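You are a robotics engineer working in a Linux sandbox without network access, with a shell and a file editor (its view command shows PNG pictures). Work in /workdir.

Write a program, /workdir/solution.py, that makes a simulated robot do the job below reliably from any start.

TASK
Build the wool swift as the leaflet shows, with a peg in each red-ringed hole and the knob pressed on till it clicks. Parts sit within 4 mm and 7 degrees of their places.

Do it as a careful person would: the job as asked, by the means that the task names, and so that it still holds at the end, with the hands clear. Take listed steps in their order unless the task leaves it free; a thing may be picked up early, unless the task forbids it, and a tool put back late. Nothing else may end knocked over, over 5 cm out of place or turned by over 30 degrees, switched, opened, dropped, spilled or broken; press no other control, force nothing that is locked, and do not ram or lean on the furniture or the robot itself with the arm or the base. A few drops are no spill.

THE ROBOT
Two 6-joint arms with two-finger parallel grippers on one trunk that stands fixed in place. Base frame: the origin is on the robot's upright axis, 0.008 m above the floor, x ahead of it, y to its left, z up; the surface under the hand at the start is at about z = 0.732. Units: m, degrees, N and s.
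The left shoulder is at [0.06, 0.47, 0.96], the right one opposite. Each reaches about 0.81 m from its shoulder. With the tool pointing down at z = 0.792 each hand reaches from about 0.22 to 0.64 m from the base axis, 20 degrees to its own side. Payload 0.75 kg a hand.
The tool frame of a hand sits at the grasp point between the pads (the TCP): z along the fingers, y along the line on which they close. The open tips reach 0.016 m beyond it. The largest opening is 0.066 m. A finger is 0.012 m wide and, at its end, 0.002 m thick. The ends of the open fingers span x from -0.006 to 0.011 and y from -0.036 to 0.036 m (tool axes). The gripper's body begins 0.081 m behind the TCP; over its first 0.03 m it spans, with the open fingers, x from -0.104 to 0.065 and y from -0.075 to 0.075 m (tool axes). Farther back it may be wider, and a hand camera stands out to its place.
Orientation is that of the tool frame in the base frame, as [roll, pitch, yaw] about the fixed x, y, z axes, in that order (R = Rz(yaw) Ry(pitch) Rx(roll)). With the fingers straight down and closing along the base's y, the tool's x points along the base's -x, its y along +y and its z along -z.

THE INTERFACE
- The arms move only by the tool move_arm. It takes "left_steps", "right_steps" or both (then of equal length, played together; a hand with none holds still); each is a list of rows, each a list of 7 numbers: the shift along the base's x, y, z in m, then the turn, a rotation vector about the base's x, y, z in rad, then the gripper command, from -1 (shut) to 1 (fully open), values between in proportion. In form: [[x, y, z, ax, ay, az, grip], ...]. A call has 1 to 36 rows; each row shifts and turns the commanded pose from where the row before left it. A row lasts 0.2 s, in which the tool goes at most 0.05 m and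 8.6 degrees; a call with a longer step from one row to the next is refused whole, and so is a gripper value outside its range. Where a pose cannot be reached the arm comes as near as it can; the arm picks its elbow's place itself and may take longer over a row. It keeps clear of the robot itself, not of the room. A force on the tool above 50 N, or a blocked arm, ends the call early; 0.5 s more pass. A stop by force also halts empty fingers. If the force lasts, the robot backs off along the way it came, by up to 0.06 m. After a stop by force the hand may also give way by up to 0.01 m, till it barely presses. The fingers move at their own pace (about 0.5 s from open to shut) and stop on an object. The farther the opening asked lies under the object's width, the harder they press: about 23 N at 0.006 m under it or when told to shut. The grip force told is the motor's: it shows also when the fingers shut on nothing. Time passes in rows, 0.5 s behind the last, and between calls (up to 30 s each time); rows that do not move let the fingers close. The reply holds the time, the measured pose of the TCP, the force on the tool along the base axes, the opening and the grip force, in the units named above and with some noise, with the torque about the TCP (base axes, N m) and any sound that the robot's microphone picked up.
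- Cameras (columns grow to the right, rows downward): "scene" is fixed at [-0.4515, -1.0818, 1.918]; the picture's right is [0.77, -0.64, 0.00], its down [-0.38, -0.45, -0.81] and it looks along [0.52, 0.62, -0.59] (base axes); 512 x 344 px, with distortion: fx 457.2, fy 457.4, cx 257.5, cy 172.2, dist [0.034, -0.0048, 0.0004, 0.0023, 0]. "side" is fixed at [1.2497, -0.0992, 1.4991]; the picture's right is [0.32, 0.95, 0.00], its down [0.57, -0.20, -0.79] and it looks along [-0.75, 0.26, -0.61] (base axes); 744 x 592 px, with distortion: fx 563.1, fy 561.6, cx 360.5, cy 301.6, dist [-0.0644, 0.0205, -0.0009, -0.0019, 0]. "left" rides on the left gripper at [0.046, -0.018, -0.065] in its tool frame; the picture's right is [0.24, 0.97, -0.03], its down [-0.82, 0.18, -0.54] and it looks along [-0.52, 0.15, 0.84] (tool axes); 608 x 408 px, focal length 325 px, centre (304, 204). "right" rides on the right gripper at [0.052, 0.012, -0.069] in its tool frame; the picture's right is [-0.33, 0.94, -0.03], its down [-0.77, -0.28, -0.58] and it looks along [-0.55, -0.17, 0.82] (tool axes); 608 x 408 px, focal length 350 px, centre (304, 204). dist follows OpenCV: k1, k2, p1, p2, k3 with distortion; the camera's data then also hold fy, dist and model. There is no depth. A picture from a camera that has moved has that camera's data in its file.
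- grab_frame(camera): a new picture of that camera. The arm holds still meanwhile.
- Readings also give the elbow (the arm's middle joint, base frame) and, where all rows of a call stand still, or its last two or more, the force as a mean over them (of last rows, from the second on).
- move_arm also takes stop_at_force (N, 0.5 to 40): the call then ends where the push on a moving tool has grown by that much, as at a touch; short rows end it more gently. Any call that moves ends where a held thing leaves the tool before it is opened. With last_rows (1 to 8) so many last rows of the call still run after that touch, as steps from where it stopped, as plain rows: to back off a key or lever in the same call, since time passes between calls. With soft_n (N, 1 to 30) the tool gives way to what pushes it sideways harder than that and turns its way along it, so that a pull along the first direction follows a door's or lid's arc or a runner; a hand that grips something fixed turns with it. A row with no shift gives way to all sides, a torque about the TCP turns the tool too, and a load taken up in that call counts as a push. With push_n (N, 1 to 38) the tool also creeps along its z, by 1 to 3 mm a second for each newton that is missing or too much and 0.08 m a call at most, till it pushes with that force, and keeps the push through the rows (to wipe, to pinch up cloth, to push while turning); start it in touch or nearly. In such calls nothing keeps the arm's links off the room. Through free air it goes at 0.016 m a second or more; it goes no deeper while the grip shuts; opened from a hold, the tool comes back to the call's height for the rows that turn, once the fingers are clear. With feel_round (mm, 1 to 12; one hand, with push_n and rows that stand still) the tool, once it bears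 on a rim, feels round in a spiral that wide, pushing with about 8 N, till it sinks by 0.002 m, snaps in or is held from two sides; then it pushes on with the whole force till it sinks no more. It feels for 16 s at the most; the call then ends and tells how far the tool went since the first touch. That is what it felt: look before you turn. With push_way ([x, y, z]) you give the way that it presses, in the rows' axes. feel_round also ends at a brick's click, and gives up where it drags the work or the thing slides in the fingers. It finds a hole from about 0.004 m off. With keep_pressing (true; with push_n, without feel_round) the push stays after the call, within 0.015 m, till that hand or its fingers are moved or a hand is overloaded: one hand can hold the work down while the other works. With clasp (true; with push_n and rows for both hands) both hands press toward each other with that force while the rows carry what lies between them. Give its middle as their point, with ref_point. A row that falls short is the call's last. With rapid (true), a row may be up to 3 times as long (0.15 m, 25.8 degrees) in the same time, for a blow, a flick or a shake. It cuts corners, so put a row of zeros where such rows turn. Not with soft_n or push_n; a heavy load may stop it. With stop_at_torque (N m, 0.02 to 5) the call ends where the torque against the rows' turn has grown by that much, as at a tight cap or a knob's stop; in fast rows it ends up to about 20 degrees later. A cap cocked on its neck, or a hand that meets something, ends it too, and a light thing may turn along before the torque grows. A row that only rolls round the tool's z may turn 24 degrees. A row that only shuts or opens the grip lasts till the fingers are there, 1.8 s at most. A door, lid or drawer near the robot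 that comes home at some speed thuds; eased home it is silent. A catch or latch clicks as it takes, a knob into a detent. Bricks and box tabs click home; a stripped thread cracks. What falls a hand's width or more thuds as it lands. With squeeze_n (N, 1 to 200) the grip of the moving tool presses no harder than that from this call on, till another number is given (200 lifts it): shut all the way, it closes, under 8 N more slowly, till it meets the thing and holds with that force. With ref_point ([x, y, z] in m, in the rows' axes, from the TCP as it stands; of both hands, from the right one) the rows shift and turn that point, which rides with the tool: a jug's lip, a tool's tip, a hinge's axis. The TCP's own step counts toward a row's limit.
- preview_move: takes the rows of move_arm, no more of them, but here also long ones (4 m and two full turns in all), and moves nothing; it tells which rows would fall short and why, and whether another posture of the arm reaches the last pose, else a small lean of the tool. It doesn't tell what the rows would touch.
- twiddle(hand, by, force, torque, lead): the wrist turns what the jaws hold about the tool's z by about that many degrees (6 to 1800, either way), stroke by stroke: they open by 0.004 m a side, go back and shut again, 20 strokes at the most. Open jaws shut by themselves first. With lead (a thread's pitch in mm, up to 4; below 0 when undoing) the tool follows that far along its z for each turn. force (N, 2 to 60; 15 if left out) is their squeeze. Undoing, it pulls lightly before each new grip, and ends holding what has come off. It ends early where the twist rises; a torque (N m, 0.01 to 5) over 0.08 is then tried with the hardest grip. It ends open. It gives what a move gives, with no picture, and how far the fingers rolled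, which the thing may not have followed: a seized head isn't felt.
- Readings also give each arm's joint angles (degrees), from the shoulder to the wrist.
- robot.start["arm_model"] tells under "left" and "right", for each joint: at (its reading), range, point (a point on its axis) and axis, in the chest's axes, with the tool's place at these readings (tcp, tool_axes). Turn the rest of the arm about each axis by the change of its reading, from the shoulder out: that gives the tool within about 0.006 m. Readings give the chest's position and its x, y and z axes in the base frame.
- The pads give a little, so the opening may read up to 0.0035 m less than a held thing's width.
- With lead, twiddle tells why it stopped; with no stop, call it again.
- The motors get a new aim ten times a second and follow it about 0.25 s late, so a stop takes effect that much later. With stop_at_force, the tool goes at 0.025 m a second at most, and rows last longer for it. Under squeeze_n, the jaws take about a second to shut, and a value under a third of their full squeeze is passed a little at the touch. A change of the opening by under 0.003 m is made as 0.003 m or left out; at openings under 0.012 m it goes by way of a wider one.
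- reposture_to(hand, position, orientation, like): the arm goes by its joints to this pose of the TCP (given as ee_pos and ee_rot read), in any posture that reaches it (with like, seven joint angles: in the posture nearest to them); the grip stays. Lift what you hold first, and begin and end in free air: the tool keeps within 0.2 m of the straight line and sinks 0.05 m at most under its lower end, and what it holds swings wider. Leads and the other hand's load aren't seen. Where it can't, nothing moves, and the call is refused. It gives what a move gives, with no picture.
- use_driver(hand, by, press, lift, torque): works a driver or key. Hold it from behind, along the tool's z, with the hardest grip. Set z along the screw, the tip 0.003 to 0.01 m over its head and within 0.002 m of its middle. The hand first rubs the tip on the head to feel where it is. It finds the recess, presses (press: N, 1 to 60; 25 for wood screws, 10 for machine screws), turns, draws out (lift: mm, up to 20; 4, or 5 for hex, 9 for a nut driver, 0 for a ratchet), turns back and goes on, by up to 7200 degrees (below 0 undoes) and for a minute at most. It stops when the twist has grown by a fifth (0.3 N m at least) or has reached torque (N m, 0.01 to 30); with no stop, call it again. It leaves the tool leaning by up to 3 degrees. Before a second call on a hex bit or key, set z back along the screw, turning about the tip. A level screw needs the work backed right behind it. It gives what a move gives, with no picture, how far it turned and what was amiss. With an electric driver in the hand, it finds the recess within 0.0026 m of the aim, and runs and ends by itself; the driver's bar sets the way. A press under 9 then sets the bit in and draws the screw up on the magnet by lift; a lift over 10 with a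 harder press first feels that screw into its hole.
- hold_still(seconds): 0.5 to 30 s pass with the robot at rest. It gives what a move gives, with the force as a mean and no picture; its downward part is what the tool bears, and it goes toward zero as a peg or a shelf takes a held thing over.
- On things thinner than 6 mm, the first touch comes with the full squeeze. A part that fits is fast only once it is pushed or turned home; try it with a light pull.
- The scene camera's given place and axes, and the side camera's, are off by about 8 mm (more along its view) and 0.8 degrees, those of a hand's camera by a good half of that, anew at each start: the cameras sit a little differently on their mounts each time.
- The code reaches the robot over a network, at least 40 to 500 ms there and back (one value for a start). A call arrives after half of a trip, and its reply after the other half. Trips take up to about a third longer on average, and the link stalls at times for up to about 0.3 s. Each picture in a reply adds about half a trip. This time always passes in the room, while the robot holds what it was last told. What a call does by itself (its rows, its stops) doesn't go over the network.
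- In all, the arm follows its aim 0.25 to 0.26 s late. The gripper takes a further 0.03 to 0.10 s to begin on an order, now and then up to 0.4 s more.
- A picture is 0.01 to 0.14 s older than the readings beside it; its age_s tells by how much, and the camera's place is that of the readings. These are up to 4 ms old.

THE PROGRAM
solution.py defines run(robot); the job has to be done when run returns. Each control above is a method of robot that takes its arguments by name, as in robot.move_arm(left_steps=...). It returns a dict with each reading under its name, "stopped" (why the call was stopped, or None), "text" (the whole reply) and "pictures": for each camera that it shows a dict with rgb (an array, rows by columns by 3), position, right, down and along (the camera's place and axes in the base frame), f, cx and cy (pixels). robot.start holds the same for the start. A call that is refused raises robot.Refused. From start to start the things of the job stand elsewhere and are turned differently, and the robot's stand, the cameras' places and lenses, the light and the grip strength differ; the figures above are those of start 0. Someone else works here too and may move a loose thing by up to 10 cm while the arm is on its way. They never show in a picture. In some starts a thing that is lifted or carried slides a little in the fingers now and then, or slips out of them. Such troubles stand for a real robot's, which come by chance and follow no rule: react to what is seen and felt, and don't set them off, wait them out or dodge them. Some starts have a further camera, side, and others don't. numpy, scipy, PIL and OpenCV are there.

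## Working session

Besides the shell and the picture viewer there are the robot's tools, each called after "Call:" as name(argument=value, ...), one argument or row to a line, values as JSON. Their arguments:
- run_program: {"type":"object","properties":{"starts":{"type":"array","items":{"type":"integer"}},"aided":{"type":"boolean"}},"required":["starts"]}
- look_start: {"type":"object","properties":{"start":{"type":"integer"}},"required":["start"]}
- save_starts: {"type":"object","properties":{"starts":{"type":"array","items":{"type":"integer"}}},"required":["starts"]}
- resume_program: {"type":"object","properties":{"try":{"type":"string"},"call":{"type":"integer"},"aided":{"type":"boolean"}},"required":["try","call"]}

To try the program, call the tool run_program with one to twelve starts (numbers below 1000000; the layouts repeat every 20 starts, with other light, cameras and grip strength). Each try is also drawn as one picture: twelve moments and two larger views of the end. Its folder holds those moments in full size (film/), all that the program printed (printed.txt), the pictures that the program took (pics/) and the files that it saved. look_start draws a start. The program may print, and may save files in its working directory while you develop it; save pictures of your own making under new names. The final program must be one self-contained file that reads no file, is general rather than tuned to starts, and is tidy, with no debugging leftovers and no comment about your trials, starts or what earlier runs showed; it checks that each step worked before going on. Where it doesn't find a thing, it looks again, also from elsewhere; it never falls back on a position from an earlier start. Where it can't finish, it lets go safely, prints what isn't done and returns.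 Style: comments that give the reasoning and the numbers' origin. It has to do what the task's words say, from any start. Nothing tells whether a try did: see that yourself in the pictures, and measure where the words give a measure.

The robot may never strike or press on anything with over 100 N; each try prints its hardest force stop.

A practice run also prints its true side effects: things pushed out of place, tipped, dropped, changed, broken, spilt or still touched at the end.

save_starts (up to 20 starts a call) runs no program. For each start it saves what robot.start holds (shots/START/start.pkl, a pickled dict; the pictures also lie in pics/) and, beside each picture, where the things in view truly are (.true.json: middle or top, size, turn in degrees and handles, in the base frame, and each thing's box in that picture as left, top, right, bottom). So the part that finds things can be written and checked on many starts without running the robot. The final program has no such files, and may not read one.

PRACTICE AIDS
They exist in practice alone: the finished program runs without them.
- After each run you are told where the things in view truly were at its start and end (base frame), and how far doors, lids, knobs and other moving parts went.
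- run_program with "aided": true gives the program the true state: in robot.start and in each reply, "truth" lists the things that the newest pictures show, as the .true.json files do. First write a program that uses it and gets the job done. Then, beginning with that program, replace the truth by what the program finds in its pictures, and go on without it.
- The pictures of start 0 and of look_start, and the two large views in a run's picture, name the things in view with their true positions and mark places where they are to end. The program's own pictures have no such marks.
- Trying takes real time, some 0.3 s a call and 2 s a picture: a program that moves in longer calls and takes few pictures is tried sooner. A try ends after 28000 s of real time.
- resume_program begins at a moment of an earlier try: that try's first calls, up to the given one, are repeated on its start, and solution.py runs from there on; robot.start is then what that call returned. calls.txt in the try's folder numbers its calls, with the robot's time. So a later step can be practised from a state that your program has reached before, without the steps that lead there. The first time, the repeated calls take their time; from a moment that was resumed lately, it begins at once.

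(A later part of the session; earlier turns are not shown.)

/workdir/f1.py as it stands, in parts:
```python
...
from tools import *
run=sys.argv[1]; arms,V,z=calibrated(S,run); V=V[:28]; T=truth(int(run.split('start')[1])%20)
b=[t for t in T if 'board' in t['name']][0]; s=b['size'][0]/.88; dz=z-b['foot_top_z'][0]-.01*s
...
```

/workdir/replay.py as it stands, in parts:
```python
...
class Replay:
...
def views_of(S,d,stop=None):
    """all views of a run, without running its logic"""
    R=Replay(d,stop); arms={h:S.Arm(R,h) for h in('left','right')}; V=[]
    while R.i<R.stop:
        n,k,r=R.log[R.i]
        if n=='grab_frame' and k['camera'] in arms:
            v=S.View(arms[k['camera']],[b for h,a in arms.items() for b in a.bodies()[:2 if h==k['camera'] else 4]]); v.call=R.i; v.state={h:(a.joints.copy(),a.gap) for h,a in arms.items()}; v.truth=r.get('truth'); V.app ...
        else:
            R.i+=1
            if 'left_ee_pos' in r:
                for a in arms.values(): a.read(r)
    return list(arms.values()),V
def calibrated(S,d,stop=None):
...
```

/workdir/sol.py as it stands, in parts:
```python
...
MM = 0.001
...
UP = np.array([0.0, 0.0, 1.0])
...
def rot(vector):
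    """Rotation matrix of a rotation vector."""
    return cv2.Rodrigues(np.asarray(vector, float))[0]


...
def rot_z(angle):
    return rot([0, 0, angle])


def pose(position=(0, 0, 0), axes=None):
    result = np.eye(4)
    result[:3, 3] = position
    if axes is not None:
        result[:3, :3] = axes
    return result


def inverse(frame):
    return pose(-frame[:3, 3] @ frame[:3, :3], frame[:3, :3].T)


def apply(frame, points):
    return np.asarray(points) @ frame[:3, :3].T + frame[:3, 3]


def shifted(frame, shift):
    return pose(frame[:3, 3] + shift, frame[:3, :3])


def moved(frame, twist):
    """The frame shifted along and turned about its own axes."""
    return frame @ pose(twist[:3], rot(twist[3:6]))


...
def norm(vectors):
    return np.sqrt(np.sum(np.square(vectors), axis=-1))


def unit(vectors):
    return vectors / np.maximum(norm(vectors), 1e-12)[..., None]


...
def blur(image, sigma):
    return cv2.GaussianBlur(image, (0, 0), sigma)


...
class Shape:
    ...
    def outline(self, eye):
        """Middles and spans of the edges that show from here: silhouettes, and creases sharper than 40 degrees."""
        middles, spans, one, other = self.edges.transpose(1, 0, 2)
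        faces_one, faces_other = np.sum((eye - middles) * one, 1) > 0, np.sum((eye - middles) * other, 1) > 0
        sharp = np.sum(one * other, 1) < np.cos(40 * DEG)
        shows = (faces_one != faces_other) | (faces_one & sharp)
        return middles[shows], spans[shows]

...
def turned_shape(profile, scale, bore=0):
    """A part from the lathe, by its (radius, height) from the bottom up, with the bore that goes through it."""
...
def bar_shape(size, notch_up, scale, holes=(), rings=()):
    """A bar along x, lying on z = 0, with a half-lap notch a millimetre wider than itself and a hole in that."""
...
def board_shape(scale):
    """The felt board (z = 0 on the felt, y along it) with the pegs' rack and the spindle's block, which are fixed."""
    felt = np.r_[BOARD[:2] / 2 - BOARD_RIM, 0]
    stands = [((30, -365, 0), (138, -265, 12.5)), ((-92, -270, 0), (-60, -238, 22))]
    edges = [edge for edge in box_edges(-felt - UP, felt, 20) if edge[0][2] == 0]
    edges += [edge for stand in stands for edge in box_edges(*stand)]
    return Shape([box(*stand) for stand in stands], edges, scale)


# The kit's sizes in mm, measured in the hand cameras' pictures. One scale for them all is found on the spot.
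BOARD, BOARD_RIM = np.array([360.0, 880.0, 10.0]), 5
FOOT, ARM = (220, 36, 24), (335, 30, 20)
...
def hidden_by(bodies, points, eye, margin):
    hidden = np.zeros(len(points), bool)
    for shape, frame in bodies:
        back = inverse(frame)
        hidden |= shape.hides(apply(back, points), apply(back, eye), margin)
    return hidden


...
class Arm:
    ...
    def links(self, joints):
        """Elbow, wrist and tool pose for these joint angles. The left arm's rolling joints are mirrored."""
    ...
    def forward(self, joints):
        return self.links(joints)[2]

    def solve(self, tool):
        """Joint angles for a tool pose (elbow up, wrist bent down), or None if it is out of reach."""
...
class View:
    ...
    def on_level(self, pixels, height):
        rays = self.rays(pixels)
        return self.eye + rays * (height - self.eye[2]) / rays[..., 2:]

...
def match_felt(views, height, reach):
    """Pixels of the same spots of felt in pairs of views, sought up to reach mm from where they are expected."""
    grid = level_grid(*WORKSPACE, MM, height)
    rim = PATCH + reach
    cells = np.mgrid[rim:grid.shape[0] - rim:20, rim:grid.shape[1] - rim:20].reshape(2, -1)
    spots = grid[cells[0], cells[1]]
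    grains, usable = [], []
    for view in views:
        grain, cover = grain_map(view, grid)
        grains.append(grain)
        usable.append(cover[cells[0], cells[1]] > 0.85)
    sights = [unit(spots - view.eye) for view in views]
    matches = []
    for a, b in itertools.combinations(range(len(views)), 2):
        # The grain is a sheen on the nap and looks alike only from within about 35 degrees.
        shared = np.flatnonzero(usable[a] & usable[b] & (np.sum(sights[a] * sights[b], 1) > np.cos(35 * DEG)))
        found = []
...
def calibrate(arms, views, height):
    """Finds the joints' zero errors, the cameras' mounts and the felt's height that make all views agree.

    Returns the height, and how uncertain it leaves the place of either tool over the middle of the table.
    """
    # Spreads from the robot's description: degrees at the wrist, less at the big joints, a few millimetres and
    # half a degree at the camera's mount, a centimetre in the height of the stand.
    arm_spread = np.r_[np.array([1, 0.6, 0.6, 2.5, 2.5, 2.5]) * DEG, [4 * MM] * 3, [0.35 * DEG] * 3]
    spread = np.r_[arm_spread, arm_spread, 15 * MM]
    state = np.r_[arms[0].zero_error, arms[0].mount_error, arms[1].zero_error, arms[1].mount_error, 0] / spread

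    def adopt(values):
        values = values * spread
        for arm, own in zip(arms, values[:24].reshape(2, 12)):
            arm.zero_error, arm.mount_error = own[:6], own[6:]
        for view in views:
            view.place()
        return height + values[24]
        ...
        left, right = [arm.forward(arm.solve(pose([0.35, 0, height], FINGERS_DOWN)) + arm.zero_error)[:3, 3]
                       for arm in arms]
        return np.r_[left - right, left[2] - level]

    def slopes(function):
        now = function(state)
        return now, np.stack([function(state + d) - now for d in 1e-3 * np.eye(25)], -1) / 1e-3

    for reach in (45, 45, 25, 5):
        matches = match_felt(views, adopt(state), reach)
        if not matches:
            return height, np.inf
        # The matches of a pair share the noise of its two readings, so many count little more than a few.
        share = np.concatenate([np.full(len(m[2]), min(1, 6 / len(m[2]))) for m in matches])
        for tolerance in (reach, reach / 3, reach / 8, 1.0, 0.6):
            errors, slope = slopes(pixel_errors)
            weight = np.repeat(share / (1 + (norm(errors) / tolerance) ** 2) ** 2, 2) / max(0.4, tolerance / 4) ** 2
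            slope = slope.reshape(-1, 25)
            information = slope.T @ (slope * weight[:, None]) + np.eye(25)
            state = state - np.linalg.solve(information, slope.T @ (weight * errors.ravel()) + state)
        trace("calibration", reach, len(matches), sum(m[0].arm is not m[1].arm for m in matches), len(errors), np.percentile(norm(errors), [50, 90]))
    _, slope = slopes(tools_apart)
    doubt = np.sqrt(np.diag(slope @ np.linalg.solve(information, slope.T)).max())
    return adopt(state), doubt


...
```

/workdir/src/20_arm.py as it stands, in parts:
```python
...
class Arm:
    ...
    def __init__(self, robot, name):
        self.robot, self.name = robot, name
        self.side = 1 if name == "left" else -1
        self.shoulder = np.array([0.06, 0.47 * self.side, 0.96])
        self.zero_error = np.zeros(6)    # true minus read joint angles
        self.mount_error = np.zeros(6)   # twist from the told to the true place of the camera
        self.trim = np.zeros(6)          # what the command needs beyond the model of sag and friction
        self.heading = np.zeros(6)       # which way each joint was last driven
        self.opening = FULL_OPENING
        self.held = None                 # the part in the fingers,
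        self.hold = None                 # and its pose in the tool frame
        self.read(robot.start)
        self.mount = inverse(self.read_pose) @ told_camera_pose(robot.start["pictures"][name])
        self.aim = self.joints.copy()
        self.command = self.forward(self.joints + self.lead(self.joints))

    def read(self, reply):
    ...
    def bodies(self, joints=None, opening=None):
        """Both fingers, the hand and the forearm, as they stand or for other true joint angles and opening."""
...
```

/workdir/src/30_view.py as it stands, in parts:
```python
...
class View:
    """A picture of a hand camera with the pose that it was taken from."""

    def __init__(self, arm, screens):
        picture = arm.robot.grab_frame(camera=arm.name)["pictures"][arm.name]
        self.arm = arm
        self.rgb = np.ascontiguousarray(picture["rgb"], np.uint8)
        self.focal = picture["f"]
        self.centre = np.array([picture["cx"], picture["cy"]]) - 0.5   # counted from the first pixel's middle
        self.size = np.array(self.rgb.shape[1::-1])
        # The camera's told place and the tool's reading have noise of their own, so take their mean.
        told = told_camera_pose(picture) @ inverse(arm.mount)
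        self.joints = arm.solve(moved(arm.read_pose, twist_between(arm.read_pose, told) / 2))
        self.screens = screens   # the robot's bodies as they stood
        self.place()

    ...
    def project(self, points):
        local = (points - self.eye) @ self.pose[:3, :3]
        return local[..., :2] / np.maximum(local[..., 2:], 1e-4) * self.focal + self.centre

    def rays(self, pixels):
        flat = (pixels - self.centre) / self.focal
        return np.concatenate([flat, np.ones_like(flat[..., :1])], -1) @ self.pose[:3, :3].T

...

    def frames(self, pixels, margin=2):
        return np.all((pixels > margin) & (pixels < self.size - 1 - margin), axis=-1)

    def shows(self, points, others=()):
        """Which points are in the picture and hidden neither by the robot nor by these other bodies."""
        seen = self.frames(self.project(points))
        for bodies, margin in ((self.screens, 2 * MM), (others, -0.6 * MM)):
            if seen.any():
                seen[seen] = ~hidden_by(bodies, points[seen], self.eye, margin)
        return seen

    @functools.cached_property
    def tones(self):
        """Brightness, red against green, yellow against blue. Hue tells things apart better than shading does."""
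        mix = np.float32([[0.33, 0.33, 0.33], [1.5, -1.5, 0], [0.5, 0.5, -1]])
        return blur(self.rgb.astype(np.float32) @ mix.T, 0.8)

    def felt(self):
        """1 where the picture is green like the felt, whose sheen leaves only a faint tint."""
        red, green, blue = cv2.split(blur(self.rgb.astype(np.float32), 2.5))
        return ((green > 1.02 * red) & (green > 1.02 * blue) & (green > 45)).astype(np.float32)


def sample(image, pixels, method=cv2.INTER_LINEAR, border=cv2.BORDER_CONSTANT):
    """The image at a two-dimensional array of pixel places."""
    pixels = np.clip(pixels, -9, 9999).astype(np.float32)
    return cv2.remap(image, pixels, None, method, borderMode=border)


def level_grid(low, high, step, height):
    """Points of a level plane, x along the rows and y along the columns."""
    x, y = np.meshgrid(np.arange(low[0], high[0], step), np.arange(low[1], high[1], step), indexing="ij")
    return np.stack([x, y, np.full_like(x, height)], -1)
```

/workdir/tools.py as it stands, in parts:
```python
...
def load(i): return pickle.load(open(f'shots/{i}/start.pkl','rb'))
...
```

View /workdir/v/a.png

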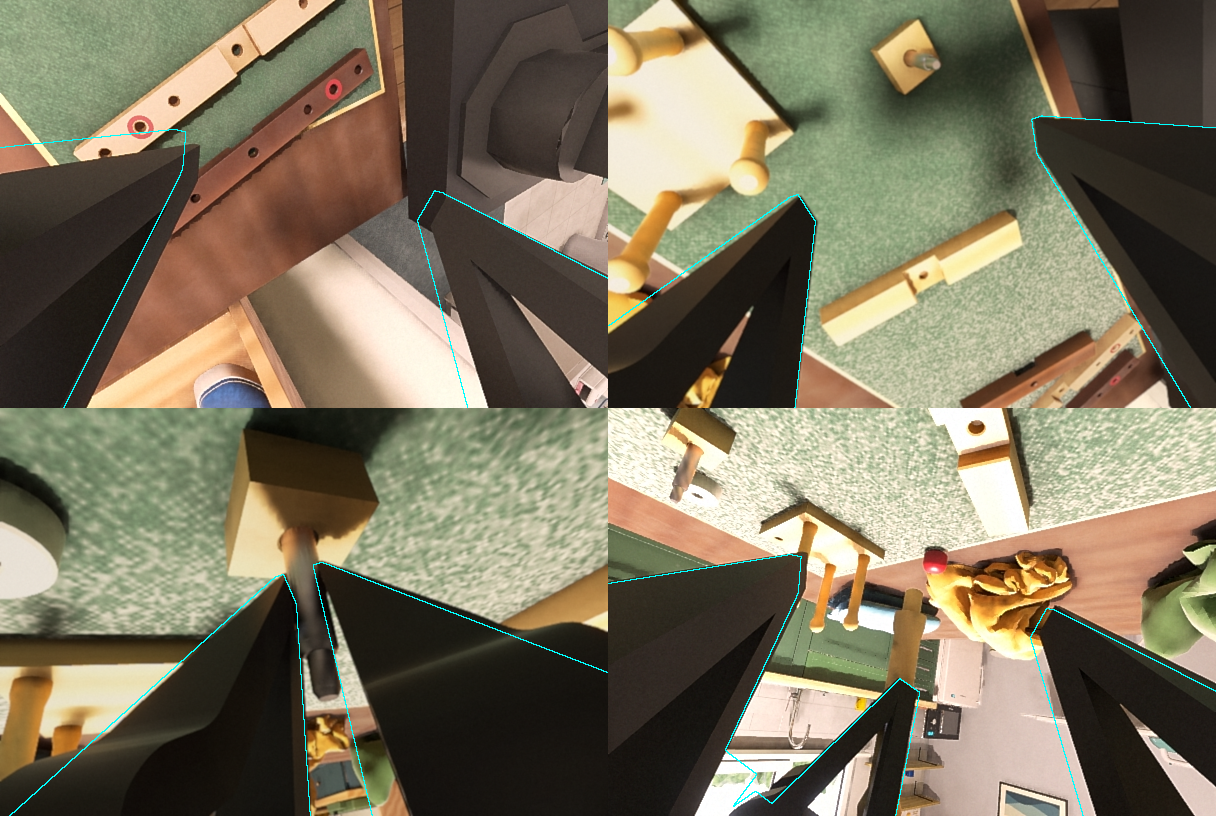

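```bash
cd /workdir && export OMP_NUM_THREADS=1 && python - <<'E'
s=open('src/30_view.py').read()
s=s.replace('''    def __init__(self, arm, screens):
        picture''','''    def __init__(self, arm):
        picture''')
s=s.replace('''        self.screens = screens   # the robot's bodies as they stood
''','''        self.stance = [(each, each.joints, each.gap) for each in (arm, arm.other)]
''')
s=s.replace('''    def shows(self''','''    @functools.cached_property
    def screens(self):
        """What of the robot may be in the way: this hand's fingers and the other arm."""
        own, other = [arm.bodies(joints + arm.zero_error, gap) for arm, joints, gap in self.stance]
        return own[:2] + other

    @functools.cached_property
    def unscreened(self):
        """1 where the picture shows something else than the robot."""
        pixels = np.stack(np.meshgrid(*[np.arange(3.5, side, 8) for side in self.size]), -1)
        hidden = hidden_by(self.screens, self.eye + 0.5 * self.rays(pixels.reshape(-1, 2)), self.eye, 3 * MM)
        return np.kron(~hidden.reshape(pixels.shape[:2]), np.ones((8, 8))).astype(np.float32)

    def shows(self''')
s=s.replace('''    def frames(self''','''    def from_above(self, image, grid):
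        """An image of this view as it lies on a level grid."""
        corner = grid[0, 0]
        plane = self.pose[:3, :3].T @ np.c_[grid[0, 1] - corner, grid[1, 0] - corner, corner - self.eye]
        lens = np.r_[np.c_[self.focal * np.eye(2), self.centre], [UP]]
        flat = cv2.warpPerspective(image, lens @ plane, grid.shape[1::-1], flags=cv2.INTER_LINEAR | cv2.WARP_INVERSE_MAP)
        return flat

    def frames(self''')
open('src/30_view.py','w').write(s)
s=open('replay.py').read()
s=s.replace("v=S.View(arms[k['camera']],[b for h,a in arms.items() for b in a.bodies()[:2 if h==k['camera'] else 4]]);","v=S.View(arms[k['camera']]);")
s=s.replace("; V=[]\n","; V=[]; arms['left'].other=arms['right']; arms['right'].other=arms['left']\n")
open('replay.py','w').write(s)
s=open('src/10_shape.py').read()
s=s.replace("[((30, -365, 0), (138, -265, 12.5)), ((-92, -270, 0), (-60, -238, 22))]","[((26, -368, 0), (143, -264, 12.5)), ((-94, -275, 0), (-57, -238, 22))]").replace("10.0]), 5","10.0]), 6")
open('src/10_shape.py','w').write(s)
s=open('src/20_arm.py').read()
s=s.replace('''        self.zero_error = np''','''        self.other = None                # the other arm
        self.zero_error = np''')
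open('src/20_arm.py','w').write(s)
E
cat > src/45_search.py <<'E'
# ---------------------------------------------------------------- finding things

CELL = 1.5 * MM


class Search:
    """Where within a region some views may show a shape.

    The views are laid on a level plane. Edges at that very height fall together and add up; the felt's speckle and
    all that is higher or lower cancel out. An edge is a complex number whose angle is twice its normal's.
    """

    def __init__(self, views, low, high):
        self.views, self.low, self.high = views, low, high
        self.level_edges = functools.cache(self.level_edges)

    def edges_by_view(self, height):
        """For each view: the window of the grid that it covers, the grid there, its edges and their weights."""
        whole = level_grid(self.low, self.high, CELL, height)
        for view in self.views:
            coarse = whole[::8, ::8]
            seen = np.argwhere(view.frames(view.project(coarse)) & (norm(coarse - view.eye) < 0.55))
            if len(seen) < 20:
                continue
            window = tuple(slice(8 * first, 8 * last + 8) for first, last in zip(seen.min(0), seen.max(0)))
            grid = whole[window]
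            tones = blur(view.from_above(view.tones, grid), 0.7)
            along_x, along_y = cv2.Sobel(tones, -1, 0, 1, scale=1 / 8), cv2.Sobel(tones, -1, 1, 0, scale=1 / 8)
            xx, yy, xy = [(a * b) @ np.ones(3, np.float32)
                          for a, b in ((along_x, along_x), (along_y, along_y), (along_x, along_y))]
            edges = (xx - yy + 2j * xy) / (xx + yy + 2 * cv2.blur(xx + yy, (15, 15)) + 6)
            ahead = (grid - view.eye) @ view.pose[:3, 2]
            weight = cv2.erode(view.from_above(view.unscreened, grid), np.ones((7, 7))) * (ahead > 0.03)
            yield view, window, grid, edges, weight / (1 + (ahead / 0.35) ** 4)

    def mean_map(self, layers):
        total, weights = 0j, 0.3   # what a single far view shows is not yet believed
        for window, values, weight in layers:
            if np.isscalar(total):
                size = level_grid(self.low, self.high, CELL, 0).shape[:2]
                total, weights = np.zeros(size, np.complex64), np.full(size, weights, np.float32)
            total[window] += values * weight
            weights[window] += weight
        return total / weights

    def level_edges(self, height):
        return self.mean_map((window, edges, weight) for _, window, _, edges, weight in self.edges_by_view(height))

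    def lying(self, shape, rest, turns, count):
        """Likely poses of a shape that rests like this, turned by any of these angles, by its outline from above."""
        middles, spans = shape.outline(apply(inverse(rest), [1e-3, 1e-3, 100]))
        points, spans = apply(rest, middles), spans @ rest[:3, :3].T
        height = np.median(points[:, 2])
        level = (abs(points[:, 2] - height) < 6 * MM) & (abs(unit(spans)[:, 2]) < 0.5)
        places = points[level, :2] @ [1, 1j] / CELL
        normals = -(unit(spans[level, :2]) @ [1, 1j]) ** 2
        rim = int(abs(places).max()) + 2
        edges = self.level_edges(round(height / (3 * MM)) * 3 * MM)
        rows, columns = edges.shape
        real, imaginary = np.pad(edges.real, rim), np.pad(edges.imag, rim)
        best, best_turn = np.zeros((2, rows, columns), np.float32)
        for turn in turns:
            score = np.zeros((rows, columns), np.float32)
            for place, normal in zip(places * np.exp(1j * turn), normals * np.exp(2j * turn) / len(places)):
                x, y = rim + round(place.real), rim + round(place.imag)
                cv2.scaleAdd(real[x:x + rows, y:y + columns], normal.real, score, score)
                cv2.scaleAdd(imaginary[x:x + rows, y:y + columns], normal.imag, score, score)
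            best_turn[score > best] = turn
            best = np.maximum(best, score)
        return [(best[cell], pose(spot, rot_z(best_turn[cell])) @ rest) for cell, spot in self.peaks(best, count)]

    def standing(self, rest, ribs, count):
        """Likely poses of an upright round shape, by its two sides at some (radius, height) ribs."""
        def sides(radius, height):
            for view, window, grid, edges, weight in self.edges_by_view(rest[2, 3] + height):
                across = unit(grid[..., :2] - view.eye[:2]) @ [[0, 1], [-1, 0]]
                response = (edges * (across @ [1, -1j]) ** 2).real.astype(np.float32)
                cells = np.moveaxis(np.indices(response.shape), 0, -1)
                one, other = [sample(response, (cells + k * across * radius / CELL)[..., ::-1]) for k in (-1, 1)]
                yield window, (np.minimum(one, other) + (one + other) / 2) / 2, weight

        score = np.mean([self.mean_map(sides(*rib)).real for rib in ribs], 0)
        return [(score[cell], shifted(rest, spot)) for cell, spot in self.peaks(score, count)]

    def peaks(self, score, count):
        cells = np.argwhere((score == cv2.dilate(score, np.ones((15, 15)))) & (score > 0))
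        for cell in cells[np.argsort(-score[tuple(cells.T)])[:count]]:
            yield tuple(cell), np.r_[self.low + cell * CELL, 0]


E
python build.py exp2.py; cat > f2.py <<'E'
import sol as S, numpy as np, cv2, sys, time
from replay import *
from tools import *
def alltruth(V):
    out=[]
    for v in V:
        for t in v.truth or []:
            if not any(o['name']==t['name'] and S.norm(np.array(o['centre'])-t['centre'])<.004 for o in out): out.append(t)
    return out
for run in sys.argv[1:]:
    arms,V,z=calibrated(S,run); V=V[:28]; T=alltruth(V)
    b=[t for t in T if 'board' in t['name']][0]; s=b['size'][0]/.88; c=np.array(b['centre'][:2])
    se=S.Search(V,c-[.25,.56],c+[.28,.6]); print(run)
    rest=S.pose([0,0,z]); D=S.DEG; K=S.turned_shape(S.KNOB,s)
    for n,f in (('swift arm',lambda:se.lying(S.bar_shape(S.ARM,0,s,S.PEG_HOLES),rest,np.arange(0,180,1.5)*D,8)),
      ('swift arm',lambda:se.lying(S.bar_shape(S.ARM,0,s,S.PEG_HOLES),S.pose([0,0,z-.009]),np.arange(0,180,1.5)*D,8)),
      ('foot',lambda:se.lying(S.bar_shape(S.FOOT,0,s),rest,np.arange(0,180,2)*D,8)),
      ('bush',lambda:se.lying(S.turned_shape(S.BUSH,s,11.5),rest,[0],8)),
      ('knob',lambda:se.lying(K,rest,[0],8)),
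      ('knob',lambda:se.standing(rest,np.array([(15,5),(15,14)])*s*1e-3,8)),
      ('peg',lambda:se.standing(rest,np.array([(6.4,32),(6.4,56),(6.4,80),(9,99)])*s*1e-3,8)),
      ('spindle',lambda:se.standing(rest,np.array([(5,28),(5,40),(5,52),(3.25,63)])*s*1e-3,8))):
        t0=time.time(); C=f(); P=np.array([t['centre'][:2] for t in T if n in t['name']])
        print(f'  {n:10} %.1fs'%(time.time()-t0),' '.join('%.2f%s'%(sc,'*' if S.norm(P-p[:2,3]).min()<.007 else ' ') for sc,p in C))
E
python f2.py 006_start0 005_start23 005_start25 > o1 2>&1 & python f2.py 005_start36 005_start37 005_start38 > o2 2>&1; wait; cat o1 o2
```

```text
006_start0
  swift arm  1.6s 0.42* 0.38* 0.28  0.28  0.27  0.26  0.25  0.24 
  swift arm  1.4s 0.26* 0.22* 0.19  0.19  0.17  0.17  0.16  0.16 
  foot       0.6s 0.61* 0.47* 0.28  0.27  0.27  0.26  0.26  0.25 
  bush       0.2s 0.51* 0.24  0.22  0.20  0.19  0.17  0.16  0.15 
  knob       0.0s 0.36* 0.23  0.18  0.18  0.17  0.17  0.16  0.16 
  knob       0.7s 0.52* 0.33  0.31  0.31  0.27  0.26  0.26  0.24 
  peg        1.3s 0.42* 0.39* 0.34* 0.23  0.23* 0.21  0.19  0.19 
  spindle    1.4s 0.37  0.31  0.28  0.26  0.23* 0.20  0.19  0.18 
005_start23
  swift arm  1.8s 0.41* 0.30  0.30  0.28  0.26  0.21  0.19  0.18 
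  swift arm  1.4s 0.24* 0.19  0.19  0.18  0.16  0.16  0.15  0.15 
  foot       0.7s 0.54* 0.41* 0.30  0.24  0.23  0.22  0.21  0.21 
  bush       0.2s 0.44* 0.22  0.21  0.20  0.16  0.16  0.16  0.14 
  knob       0.0s 0.46* 0.22  0.22  0.21  0.21  0.19  0.19  0.19 
  knob       0.8s 0.55* 0.33  0.29  0.27  0.25  0.25  0.24  0.24 
  peg        1.3s 0.49* 0.48* 0.45* 0.32* 0.21  0.19  0.18  0.17 
  spindle    1.4s 0.36  0.35  0.33  0.28  0.28  0.26  0.25  0.24 
005_start25
  swift arm  1.8s 0.34  0.27  0.24  0.23  0.20  0.19  0.18  0.16 
  swift arm  1.5s 0.31  0.23  0.23  0.21  0.20  0.18  0.18  0.18 
  foot       0.7s 0.53  0.41  0.26  0.25  0.23  0.23  0.23  0.22 
  bush       0.2s 0.52* 0.22  0.22  0.17  0.16  0.14  0.14  0.13 
  knob       0.0s 0.45  0.23  0.21  0.19  0.19  0.19  0.19  0.18 
  knob       0.8s 0.57* 0.33  0.30  0.26  0.24  0.24  0.23  0.23 
  peg        1.5s 0.50  0.45  0.42  0.38* 0.20  0.20  0.17  0.17 
  spindle    1.5s 0.41* 0.40  0.37  0.35  0.30  0.22  0.21  0.19 
005_start36
  swift arm  1.8s 0.40  0.30  0.29  0.26  0.23  0.18  0.17  0.16 
  swift arm  1.5s 0.16  0.14  0.14  0.13  0.13  0.13  0.13  0.13 
  foot       0.7s 0.57  0.45  0.26  0.23  0.22  0.22  0.22  0.21 
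  bush       0.2s 0.53  0.25  0.19  0.17  0.14  0.13  0.13  0.13 
  knob       0.0s 0.29* 0.22  0.19  0.18  0.18  0.18  0.17  0.17 
  knob       0.8s 0.36* 0.30  0.27  0.25  0.24  0.24  0.24  0.23 
  peg        1.5s 0.50* 0.45* 0.40* 0.34* 0.30  0.26  0.23  0.22 
  spindle    1.6s 0.37  0.36  0.35  0.34* 0.33  0.27  0.24  0.24 
005_start37
  swift arm  1.9s 0.44* 0.32  0.32  0.28  0.27  0.22  0.21  0.20 
  swift arm  1.5s 0.34* 0.26  0.25  0.22  0.21  0.20  0.20  0.20*
  foot       0.7s 0.57* 0.44* 0.42  0.26  0.26  0.24  0.24  0.24 
  bush       0.2s 0.47* 0.23  0.22  0.22  0.21  0.20  0.18  0.16 
  knob       0.2s 0.43* 0.22  0.19  0.19  0.19  0.18  0.18  0.18 
  knob       0.7s 0.53* 0.31  0.30  0.27  0.27  0.27  0.26  0.26 
  peg        1.4s 0.44* 0.44* 0.41* 0.36* 0.24  0.23  0.20  0.18 
  spindle    1.4s 0.33  0.31  0.29  0.29  0.29  0.29  0.29  0.28 
005_start38
  swift arm  1.7s 0.41* 0.29  0.28  0.26  0.25  0.22* 0.19  0.17 
  swift arm  1.5s 0.23* 0.18  0.17* 0.16  0.15  0.14  0.14  0.13 
  foot       0.7s 0.53* 0.45* 0.25  0.24  0.24  0.24  0.23  0.22 
  bush       0.2s 0.42* 0.21  0.20  0.15  0.15  0.15  0.13  0.13 
  knob       0.0s 0.26* 0.22  0.20  0.18  0.18  0.18  0.17  0.17 
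  knob       0.8s 0.38* 0.30  0.28  0.27  0.25  0.24  0.24  0.24 
  peg        1.4s 0.46  0.45* 0.44* 0.43* 0.23  0.20  0.17  0.17 
  spindle    1.3s 0.41  0.40  0.39  0.38  0.32* 0.24  0.18  0.17 
```

```bash
cd /workdir && export OMP_NUM_THREADS=1 && cat >> tools.py <<'E'
def alltruth(V):
    out=[]
    for v in V:
        for t in v.truth or []:
            if not any(o['name']==t['name'] and np.linalg.norm(np.array(o['centre'])-t['centre'])<.004 for o in out): out.append(t)
    return out
E
sed -i "s/T=truth(int(run.split('start')\[1\])%20)/T=alltruth(V)/; s/^save(/if sys.argv[2:]: save(/" f1.py; python f1.py 005_start25 > o1 & python f1.py 005_start36 > o2; wait; cat o1 o2; python - <<'E'
import pickle,numpy as np
np.set_printoptions(suppress=True,precision=2)
for r in (25,36,37):
    z,c=pickle.load(open(f'runs/005_start{r}/cal.pkl','rb'))
    for a,m in c: print(r,a*57.3,m[:3]*1e3,m[3:]*57.3)
E
```

```text
swift foot        [ 3.48 -5.64  0.27] [ 0.61  0.13 -0.82] g 1.0012 sup 0.68 n 1688 doubt 0.12 t 0.50
cross foot        [ 5.4  -5.56  1.75] [ 1.29  0.09 -0.6 ] g 0.9990 sup 0.64 n 770 doubt 0.19 t 0.23
steel spindle     [ 1.33 -5.43  0.15] [0.23 0.54 0.  ] g 0.9987 sup 0.42 n 291 doubt 0.40 t 0.11
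nylon bush        [ 2.23 -6.32 -0.04] [ 1.69  0.11 -0.  ] g 1.0038 sup 0.55 n 665 doubt 0.18 t 0.19
swift arm         [ 6.8  -5.32  0.37] [-1.11  0.26 -0.34] g 0.9973 sup 0.53 n 1337 doubt 0.27 t 0.31
swift arm         [ 6.69 -5.22  1.13] [-1.14  0.08 -0.1 ] g 0.9971 sup 0.48 n 1156 doubt 0.28 t 0.25
skein peg         [ 1.61 -7.13  1.64] [ 0.28  0.26 -0.12] g 0.9909 sup 0.62 n 735 doubt 0.18 t 0.22
skein peg         [ 1.57 -7.48  1.6 ] [-0.1   0.11 -0.05] g 0.9871 sup 0.66 n 698 doubt 0.20 t 0.21
skein peg         [ 0.36 -6.39  1.6 ] [-0.22 -0.39  0.01] g 0.9952 sup 0.58 n 613 doubt 0.21 t 0.20
skein peg         [ 1.5  -6.64  1.8 ] [-0.23  0.16 -0.02] g 0.9930 sup 0.61 n 511 doubt 0.25 t 0.17
red knob          [ 2.14 -5.96  1.26] [-1.04 -0.36  0.11] g 0.9881 sup 0.70 n 347 doubt 0.24 t 0.13
green work board  [ 4.75 -3.7   0.82] [ 0.09 -0.36 -0.9 ] g 1.0068 sup 0.58 n 1956 doubt 0.14 t 0.51
swift foot        [ 8.14 -3.41  0.34] [-0.67 -0.05 -0.67] g 0.9993 sup 0.63 n 1664 doubt 0.11 t 0.53
cross foot        [ 8.83 -2.61  1.  ] [ 0.63  0.25 -0.34] g 0.9973 sup 0.69 n 1403 doubt 0.12 t 0.33
steel spindle     [ 6.46 -2.87  1.18] [-0.03  0.54  0.03] g 0.9936 sup 0.42 n 432 doubt 0.37 t 0.13
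nylon bush        [ 6.68 -2.79  0.47] [ 0.92 -1.17  0.  ] g 0.9990 sup 0.55 n 432 doubt 0.29 t 0.12
swift arm         [ 9.25 -2.83  0.94] [ 0.49  0.17 -0.64] g 1.0003 sup 0.58 n 2331 doubt 0.10 t 0.47
swift arm         [-1.37 -2.3  -2.75] [5.75 0.28 0.12] g 0.9944 sup 0.10 n 1573 doubt 0.35 t 0.33
skein peg         [ 6.11 -2.79  1.94] [-0.08 -0.07  0.16] g 0.9890 sup 0.63 n 444 doubt 0.30 t 0.16
skein peg         [ 7.23 -3.55  1.89] [-0.44 -0.08  0.03] g 0.9967 sup 0.59 n 435 doubt 0.36 t 0.15
skein peg         [ 6.31 -2.82  1.72] [ 0.41  0.21 -0.22] g 0.9950 sup 0.58 n 447 doubt 0.32 t 0.15
skein peg         [ 6.51 -3.74  1.83] [-0.39 -0.06 -0.02] g 0.9958 sup 0.63 n 252 doubt 0.49 t 0.11
red knob          [ 6.33 -4.01 -0.27] [-0.39 -0.14  0.  ] g 0.9858 sup 0.54 n 237 doubt 0.64 t 0.11
green work board  [ 9.36 -0.12  0.36] [ 0.09 -0.32 -0.51] g 1.0069 sup 0.59 n 1828 doubt 0.18 t 0.47
25 [-0.03 -0.01 -0.03  1.79 -2.09 -3.79] [ 1.91  6.34 -7.14] [0.63 0.25 0.29]
25 [ 1.35  0.64 -0.57 -5.7   0.42 -1.9 ] [ 3.63  0.42 -5.13] [-0.24 -0.15 -0.21]
36 [-0.29 -0.   -0.14  1.79 -2.6  -0.62] [-2.61  3.27 -1.99] [-0.04 -0.06 -0.01]
36 [-0.39  0.32 -0.19 -0.04 -1.7  -4.75] [ 1.38 -1.46  0.32] [-0.14 -0.26 -0.3 ]
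37 [-0.22  0.21  0.   -0.81  1.4   0.96] [-0.63  1.98  9.6 ] [ 0.23 -0.13 -0.11]
37 [ 0.84  0.42 -0.17 -1.07 -1.35 -6.1 ] [-3.51  0.11 -4.51] [ 0.17  0.11 -0.03]
```

```bash
cd /workdir && export OMP_NUM_THREADS=1 && python - <<'E'
s=open('sol.py').read()
s=s.replace("arm_spread, 15 * MM]","arm_spread, 15 * MM, 5*MM, 5*MM]").replace("arms[1].mount_error, 0] / spread","arms[1].mount_error, 0,0,0] / spread").replace("np.eye(25)","np.eye(27)").replace("reshape(-1, 25)","reshape(-1, 27)")
s=s.replace("        for view in views:\n            view.place()","        arms[0].shoulder=np.array([.06,.47+values[25],.96+values[26]])\n        for view in views:\n            view.place()").replace("(45, 45, 25, 5)","(5,5)")
s=s.replace("    _, slope = slopes(tools_apart)","    print(state[24:]*spread[24:]*1e3,np.sqrt(np.diag(np.linalg.inv(information)))[24:]*spread[24:]*1e3)\n    _, slope = slopes(tools_apart)")
open('solx.py','w').write(s)
E
cat > t8.py <<'E'
import solx as S,sys
from replay import *
for r in sys.argv[1:]:
    arms,V,z=calibrated(S,r); S.calibrate(arms,V[:28],z)
E
python t8.py 005_start25 005_start23 > o1 & python t8.py 005_start36 005_start37 > o2; wait; cat o1 o2; python - <<'E'
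from replay import *
for r in (25,36): 
    R=Replay(f'005_start{r}'); print({k:v for k,v in R.start.items() if 'chest' in k}, R.start['arm_model']['left'].keys(), str(R.start['arm_model']['left'])[:300]); print({k:v for k,v in R.log[10][2].items() if 'chest' in k})
E
```

```text
[0] calibration 5 153 53 3076 [0.28 0.6 ]
[0] calibration 5 152 53 3086 [0.28 0.6 ]
[ 0.7  -2.43  1.51] [0.31 0.19 0.44]
[0] calibration 5 145 49 2859 [0.21 0.4 ]
[0] calibration 5 146 49 2868 [0.21 0.39]
[ 0.23 -2.4   0.21] [0.27 0.15 0.36]
[0] calibration 5 151 52 2912 [0.39 0.84]
[0] calibration 5 150 52 2916 [0.39 0.85]
[0.02 1.79 0.46] [0.29 0.19 0.48]
[0] calibration 5 129 43 2072 [0.33 0.74]
[0] calibration 5 129 42 2077 [0.33 0.74]
[-0.14 -1.26  0.23] [0.31 0.2  0.49]
{'chest position': [-0.0002, -0.0, 0.9601], 'chest axes': [[1.0, -0.0004, 0.0], [0.0004, 1.0, 0.0], [0.0, 0.0, 1.0]]} dict_keys(['at', 'range', 'point', 'axis', 'slides', 'tcp', 'tool_axes']) {'at': [50.8, 11.21, 0.0, 75.04, -0.04, 94.57, 50.7], 'range': [[-175.0, 175.0], [-104.0, 70.0], [0.0, 0.0], [2.0, 178.0], [-175.0, 175.0], [-105.0, 126.0], [-175.0, 175.0]], 'point': [[0.06, 0.47, -0.048], [0.06, 0.47, 0.0], [0.06, 0.47, 0.0], [0.1338, 0.3795, 0.2827], [0.2599, 0.2249, 0.2958], [0.
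{'chest position': [-0.0002, -0.0, 0.9601], 'chest axes': [[1.0, 0.0, 0.0], [0.0, 1.0, 0.0], [0.0, 0.0, 1.0]]}
{'chest position': [-0.0001, -0.0001, 0.9601], 'chest axes': [[1.0, 0.0, 0.0], [0.0, 1.0, 0.0], [0.0, 0.0, 1.0]]} dict_keys(['at', 'range', 'point', 'axis', 'slides', 'tcp', 'tool_axes']) {'at': [65.55, 46.04, 0.0, 35.96, -0.04, 99.06, 65.43], 'range': [[-175.0, 175.0], [-104.0, 70.0], [0.0, 0.0], [2.0, 178.0], [-175.0, 175.0], [-105.0, 126.0], [-175.0, 175.0]], 'point': [[0.06, 0.47, -0.0481], [0.06, 0.47, 0.0], [0.06, 0.47, 0.0], [0.1665, 0.2358, 0.1654], [0.2485, 0.0555, 0.1932], 
{'chest position': [-0.0001, -0.0001, 0.9601], 'chest axes': [[1.0, 0.0, 0.0], [0.0, 1.0, 0.0], [0.0, 0.0, 1.0]]}
```

```bash
cd /workdir && export OMP_NUM_THREADS=1 && cat > t8.py <<'E'
import sol as S,sys,numpy as np
from replay import *
D=S.DEG;M=1e-3
base=np.r_[np.array([1,.6,.6,2.5,2.5,2.5])*D,[4*M]*3,[.35*D]*3]
for r in sys.argv[1:]:
    arms,V,z=calibrated(S,r); V=V[:28]; m=S.match_felt(V,z,5); share=np.concatenate([np.full(len(k[2]),min(1,6/len(k[2]))) for k in m])
    def err(x):
        for v in V:
            a=v.arm; p=x[:21] if a is arms[0] else x[21:42]
            q=v.joints+p[:6]; e,w,t=a.links(q); rad=S.unit((w-a.shoulder)*[1,1,0]); c=(w+t[:3,3])/2
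            q=q+np.array([0,p[17]*((c-a.shoulder)@rad-.4),p[18]*((c-e)@rad-.25),0,0,0])
            v.pose=S.pose(a.shoulder+p[12:15],S.rot([p[15],p[16],0]))@S.pose(-a.shoulder)@a.forward(q)@S.moved(a.mount,p[6:12]); v.eye=v.pose[:3,3]
            v.f0=getattr(v,'f0',v.focal); v.focal=v.f0*(1+p[19])
        return np.concatenate([b.project(a.on_level(pa,z+x[42]))-pb for a,b,pa,pb in m])
    for name,ex in(('plain',[0]*9),('shift',[4*M]*3+[0]*6),('tilt',[4*M]*3+[.5*D]*2+[0]*4),('sag',[4*M]*3+[0,0,3*D,3*D,0,0]),('all',[4*M]*3+[.5*D]*2+[3*D,3*D,.01,0])):
        sp=np.r_[base,ex,base,ex,15*M]+1e-12; x=np.zeros(43); x[:12]=np.r_[arms[0].zero_error,arms[0].mount_error]; x[21:33]=np.r_[arms[1].zero_error,arms[1].mount_error]; u=x/sp
        for it in range(4):
            e=err(u*sp); J=np.stack([err((u+d)*sp)-e for d in 1e-3*np.eye(43)],-1).reshape(-1,43)/1e-3
            w=np.repeat(share/(1+(S.norm(e)/1.)**2)**2,2)/.4**2; H=J.T@(J*w[:,None])+np.eye(43); u=u-np.linalg.solve(H,J.T@(w*e.ravel())+u)
        e=S.norm(err(u*sp)); x=u*sp; un=np.array([M]*3+[D]*4+[.01]); sd=np.sqrt(np.diag(np.linalg.inv(H)))*sp
        print(r[-2:],f'{name:6}','cost %.0f prior %.0f'%((share*e**2/(1+e**2)).sum()/.16,u@u),(x[12:20]/un).round(1),(x[33:41]/un).round(1),(sd[15:20]/un[3:]).round(2) if name=='all' else '')
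E
python t8.py 005_start25 005_start23 > o1 & python t8.py 005_start36 005_start37 > o2; wait; cat o1 o2
```

```text
25 plain  cost 756 prior 27 [-0. -0.  0. -0.  0. -0.  0. -0.] [-0.  0. -0. -0.  0.  0.  0.  0.] 
25 shift  cost 618 prior 27 [ 1.1 -1.1  0.7  0.   0.  -0.   0.  -0. ] [-1.1  1.1 -0.7 -0.   0.   0.   0.   0. ] 
25 tilt   cost 420 prior 26 [ 1.1 -1.6  0.9 -0.  -0.1  0.   0.  -0. ] [-1.1  1.6 -1.  -0.5 -0.1  0.   0.   0. ] 
25 sag    cost 590 prior 28 [ 1.1 -1.  -0.5  0.   0.   0.2 -0.6 -0. ] [-1.1  1.   0.5 -0.  -0.  -0.5  0.8  0. ] 
25 all    cost 361 prior 27 [ 1.1 -1.5  0.1 -0.1 -0.1 -0.  -0.5 -0.1] [-1.1  1.5 -0.1 -0.5 -0.2 -0.4  1.1  0.2] [0.05 0.05 0.12 0.19 0.06]
23 plain  cost 567 prior 17 [-0. -0. -0.  0. -0. -0.  0. -0.] [-0.  0. -0.  0.  0. -0.  0. -0.] 
23 shift  cost 373 prior 17 [-2.  -1.1  0.1  0.  -0.  -0.   0.   0. ] [ 2.   1.1 -0.1  0.  -0.   0.   0.  -0. ] 
23 tilt   cost 299 prior 17 [-2.  -1.3  0.1  0.2 -0.   0.   0.  -0. ] [ 2.   1.3 -0.2  0.1 -0.1 -0.   0.   0. ] 
23 sag    cost 344 prior 17 [-2.  -1.2  0.5  0.  -0.  -0.2 -0.2 -0. ] [ 2.   1.2 -0.5 -0.   0.   0.3  0.   0. ] 
23 all    cost 289 prior 17 [-2.  -1.4  0.2  0.2 -0.  -0.  -0.1 -0. ] [ 2.   1.5 -0.3  0.1 -0.1  0.2  0.   0. ] [0.05 0.04 0.12 0.19 0.05]
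36 plain  cost 1043 prior 9 [0. 0. 0. 0. 0. 0. 0. 0.] [ 0. -0. -0. -0. -0.  0.  0.  0.] 
36 shift  cost 977 prior 10 [-0.   0.8  0.2 -0.   0.   0.   0.   0. ] [ 0.  -0.8 -0.1 -0.  -0.  -0.   0.   0. ] 
36 tilt   cost 738 prior 10 [ 0.   0.5  0.9 -0.   0.1 -0.   0.   0. ] [-0.  -0.5 -0.9 -0.3 -0.2 -0.   0.   0. ] 
36 sag    cost 920 prior 11 [-0.   0.7 -0.9 -0.   0.   0.3 -1.3  0. ] [ 0.  -0.7  0.9 -0.  -0.  -0.2 -0.2  0. ] 
36 all    cost 649 prior 12 [ 0.1  0.3 -0.8 -0.1  0.1  0.7 -1.9  0. ] [-0.1 -0.3  0.7 -0.1 -0.4 -0.2  0.2  0.3] [0.06 0.06 0.14 0.23 0.05]
37 plain  cost 790 prior 18 [-0. -0. -0. -0. -0. -0.  0. -0.] [-0.  0.  0. -0. -0. -0.  0. -0.] 
37 shift  cost 752 prior 18 [ 0.9 -0.6  0.1  0.  -0.  -0.   0.   0. ] [-0.9  0.6 -0.1 -0.  -0.   0.   0.  -0. ] 
37 tilt   cost 594 prior 19 [ 0.9 -0.9  0.7  0.  -0.2 -0.   0.  -0. ] [-0.9  0.9 -0.8  0.  -0.5 -0.   0.   0. ] 
37 sag    cost 735 prior 17 [ 0.8 -0.8  0.9  0.   0.  -0.1 -0.1 -0. ] [-0.8  0.8 -0.9 -0.  -0.   0.4 -0.9  0. ] 
37 all    cost 586 prior 20 [ 0.9 -0.7  0.8 -0.  -0.2 -0.3  0.1 -0. ] [-0.9  0.7 -0.9  0.  -0.5 -0.2  0.1 -0. ] [0.05 0.06 0.14 0.21 0.06]
```

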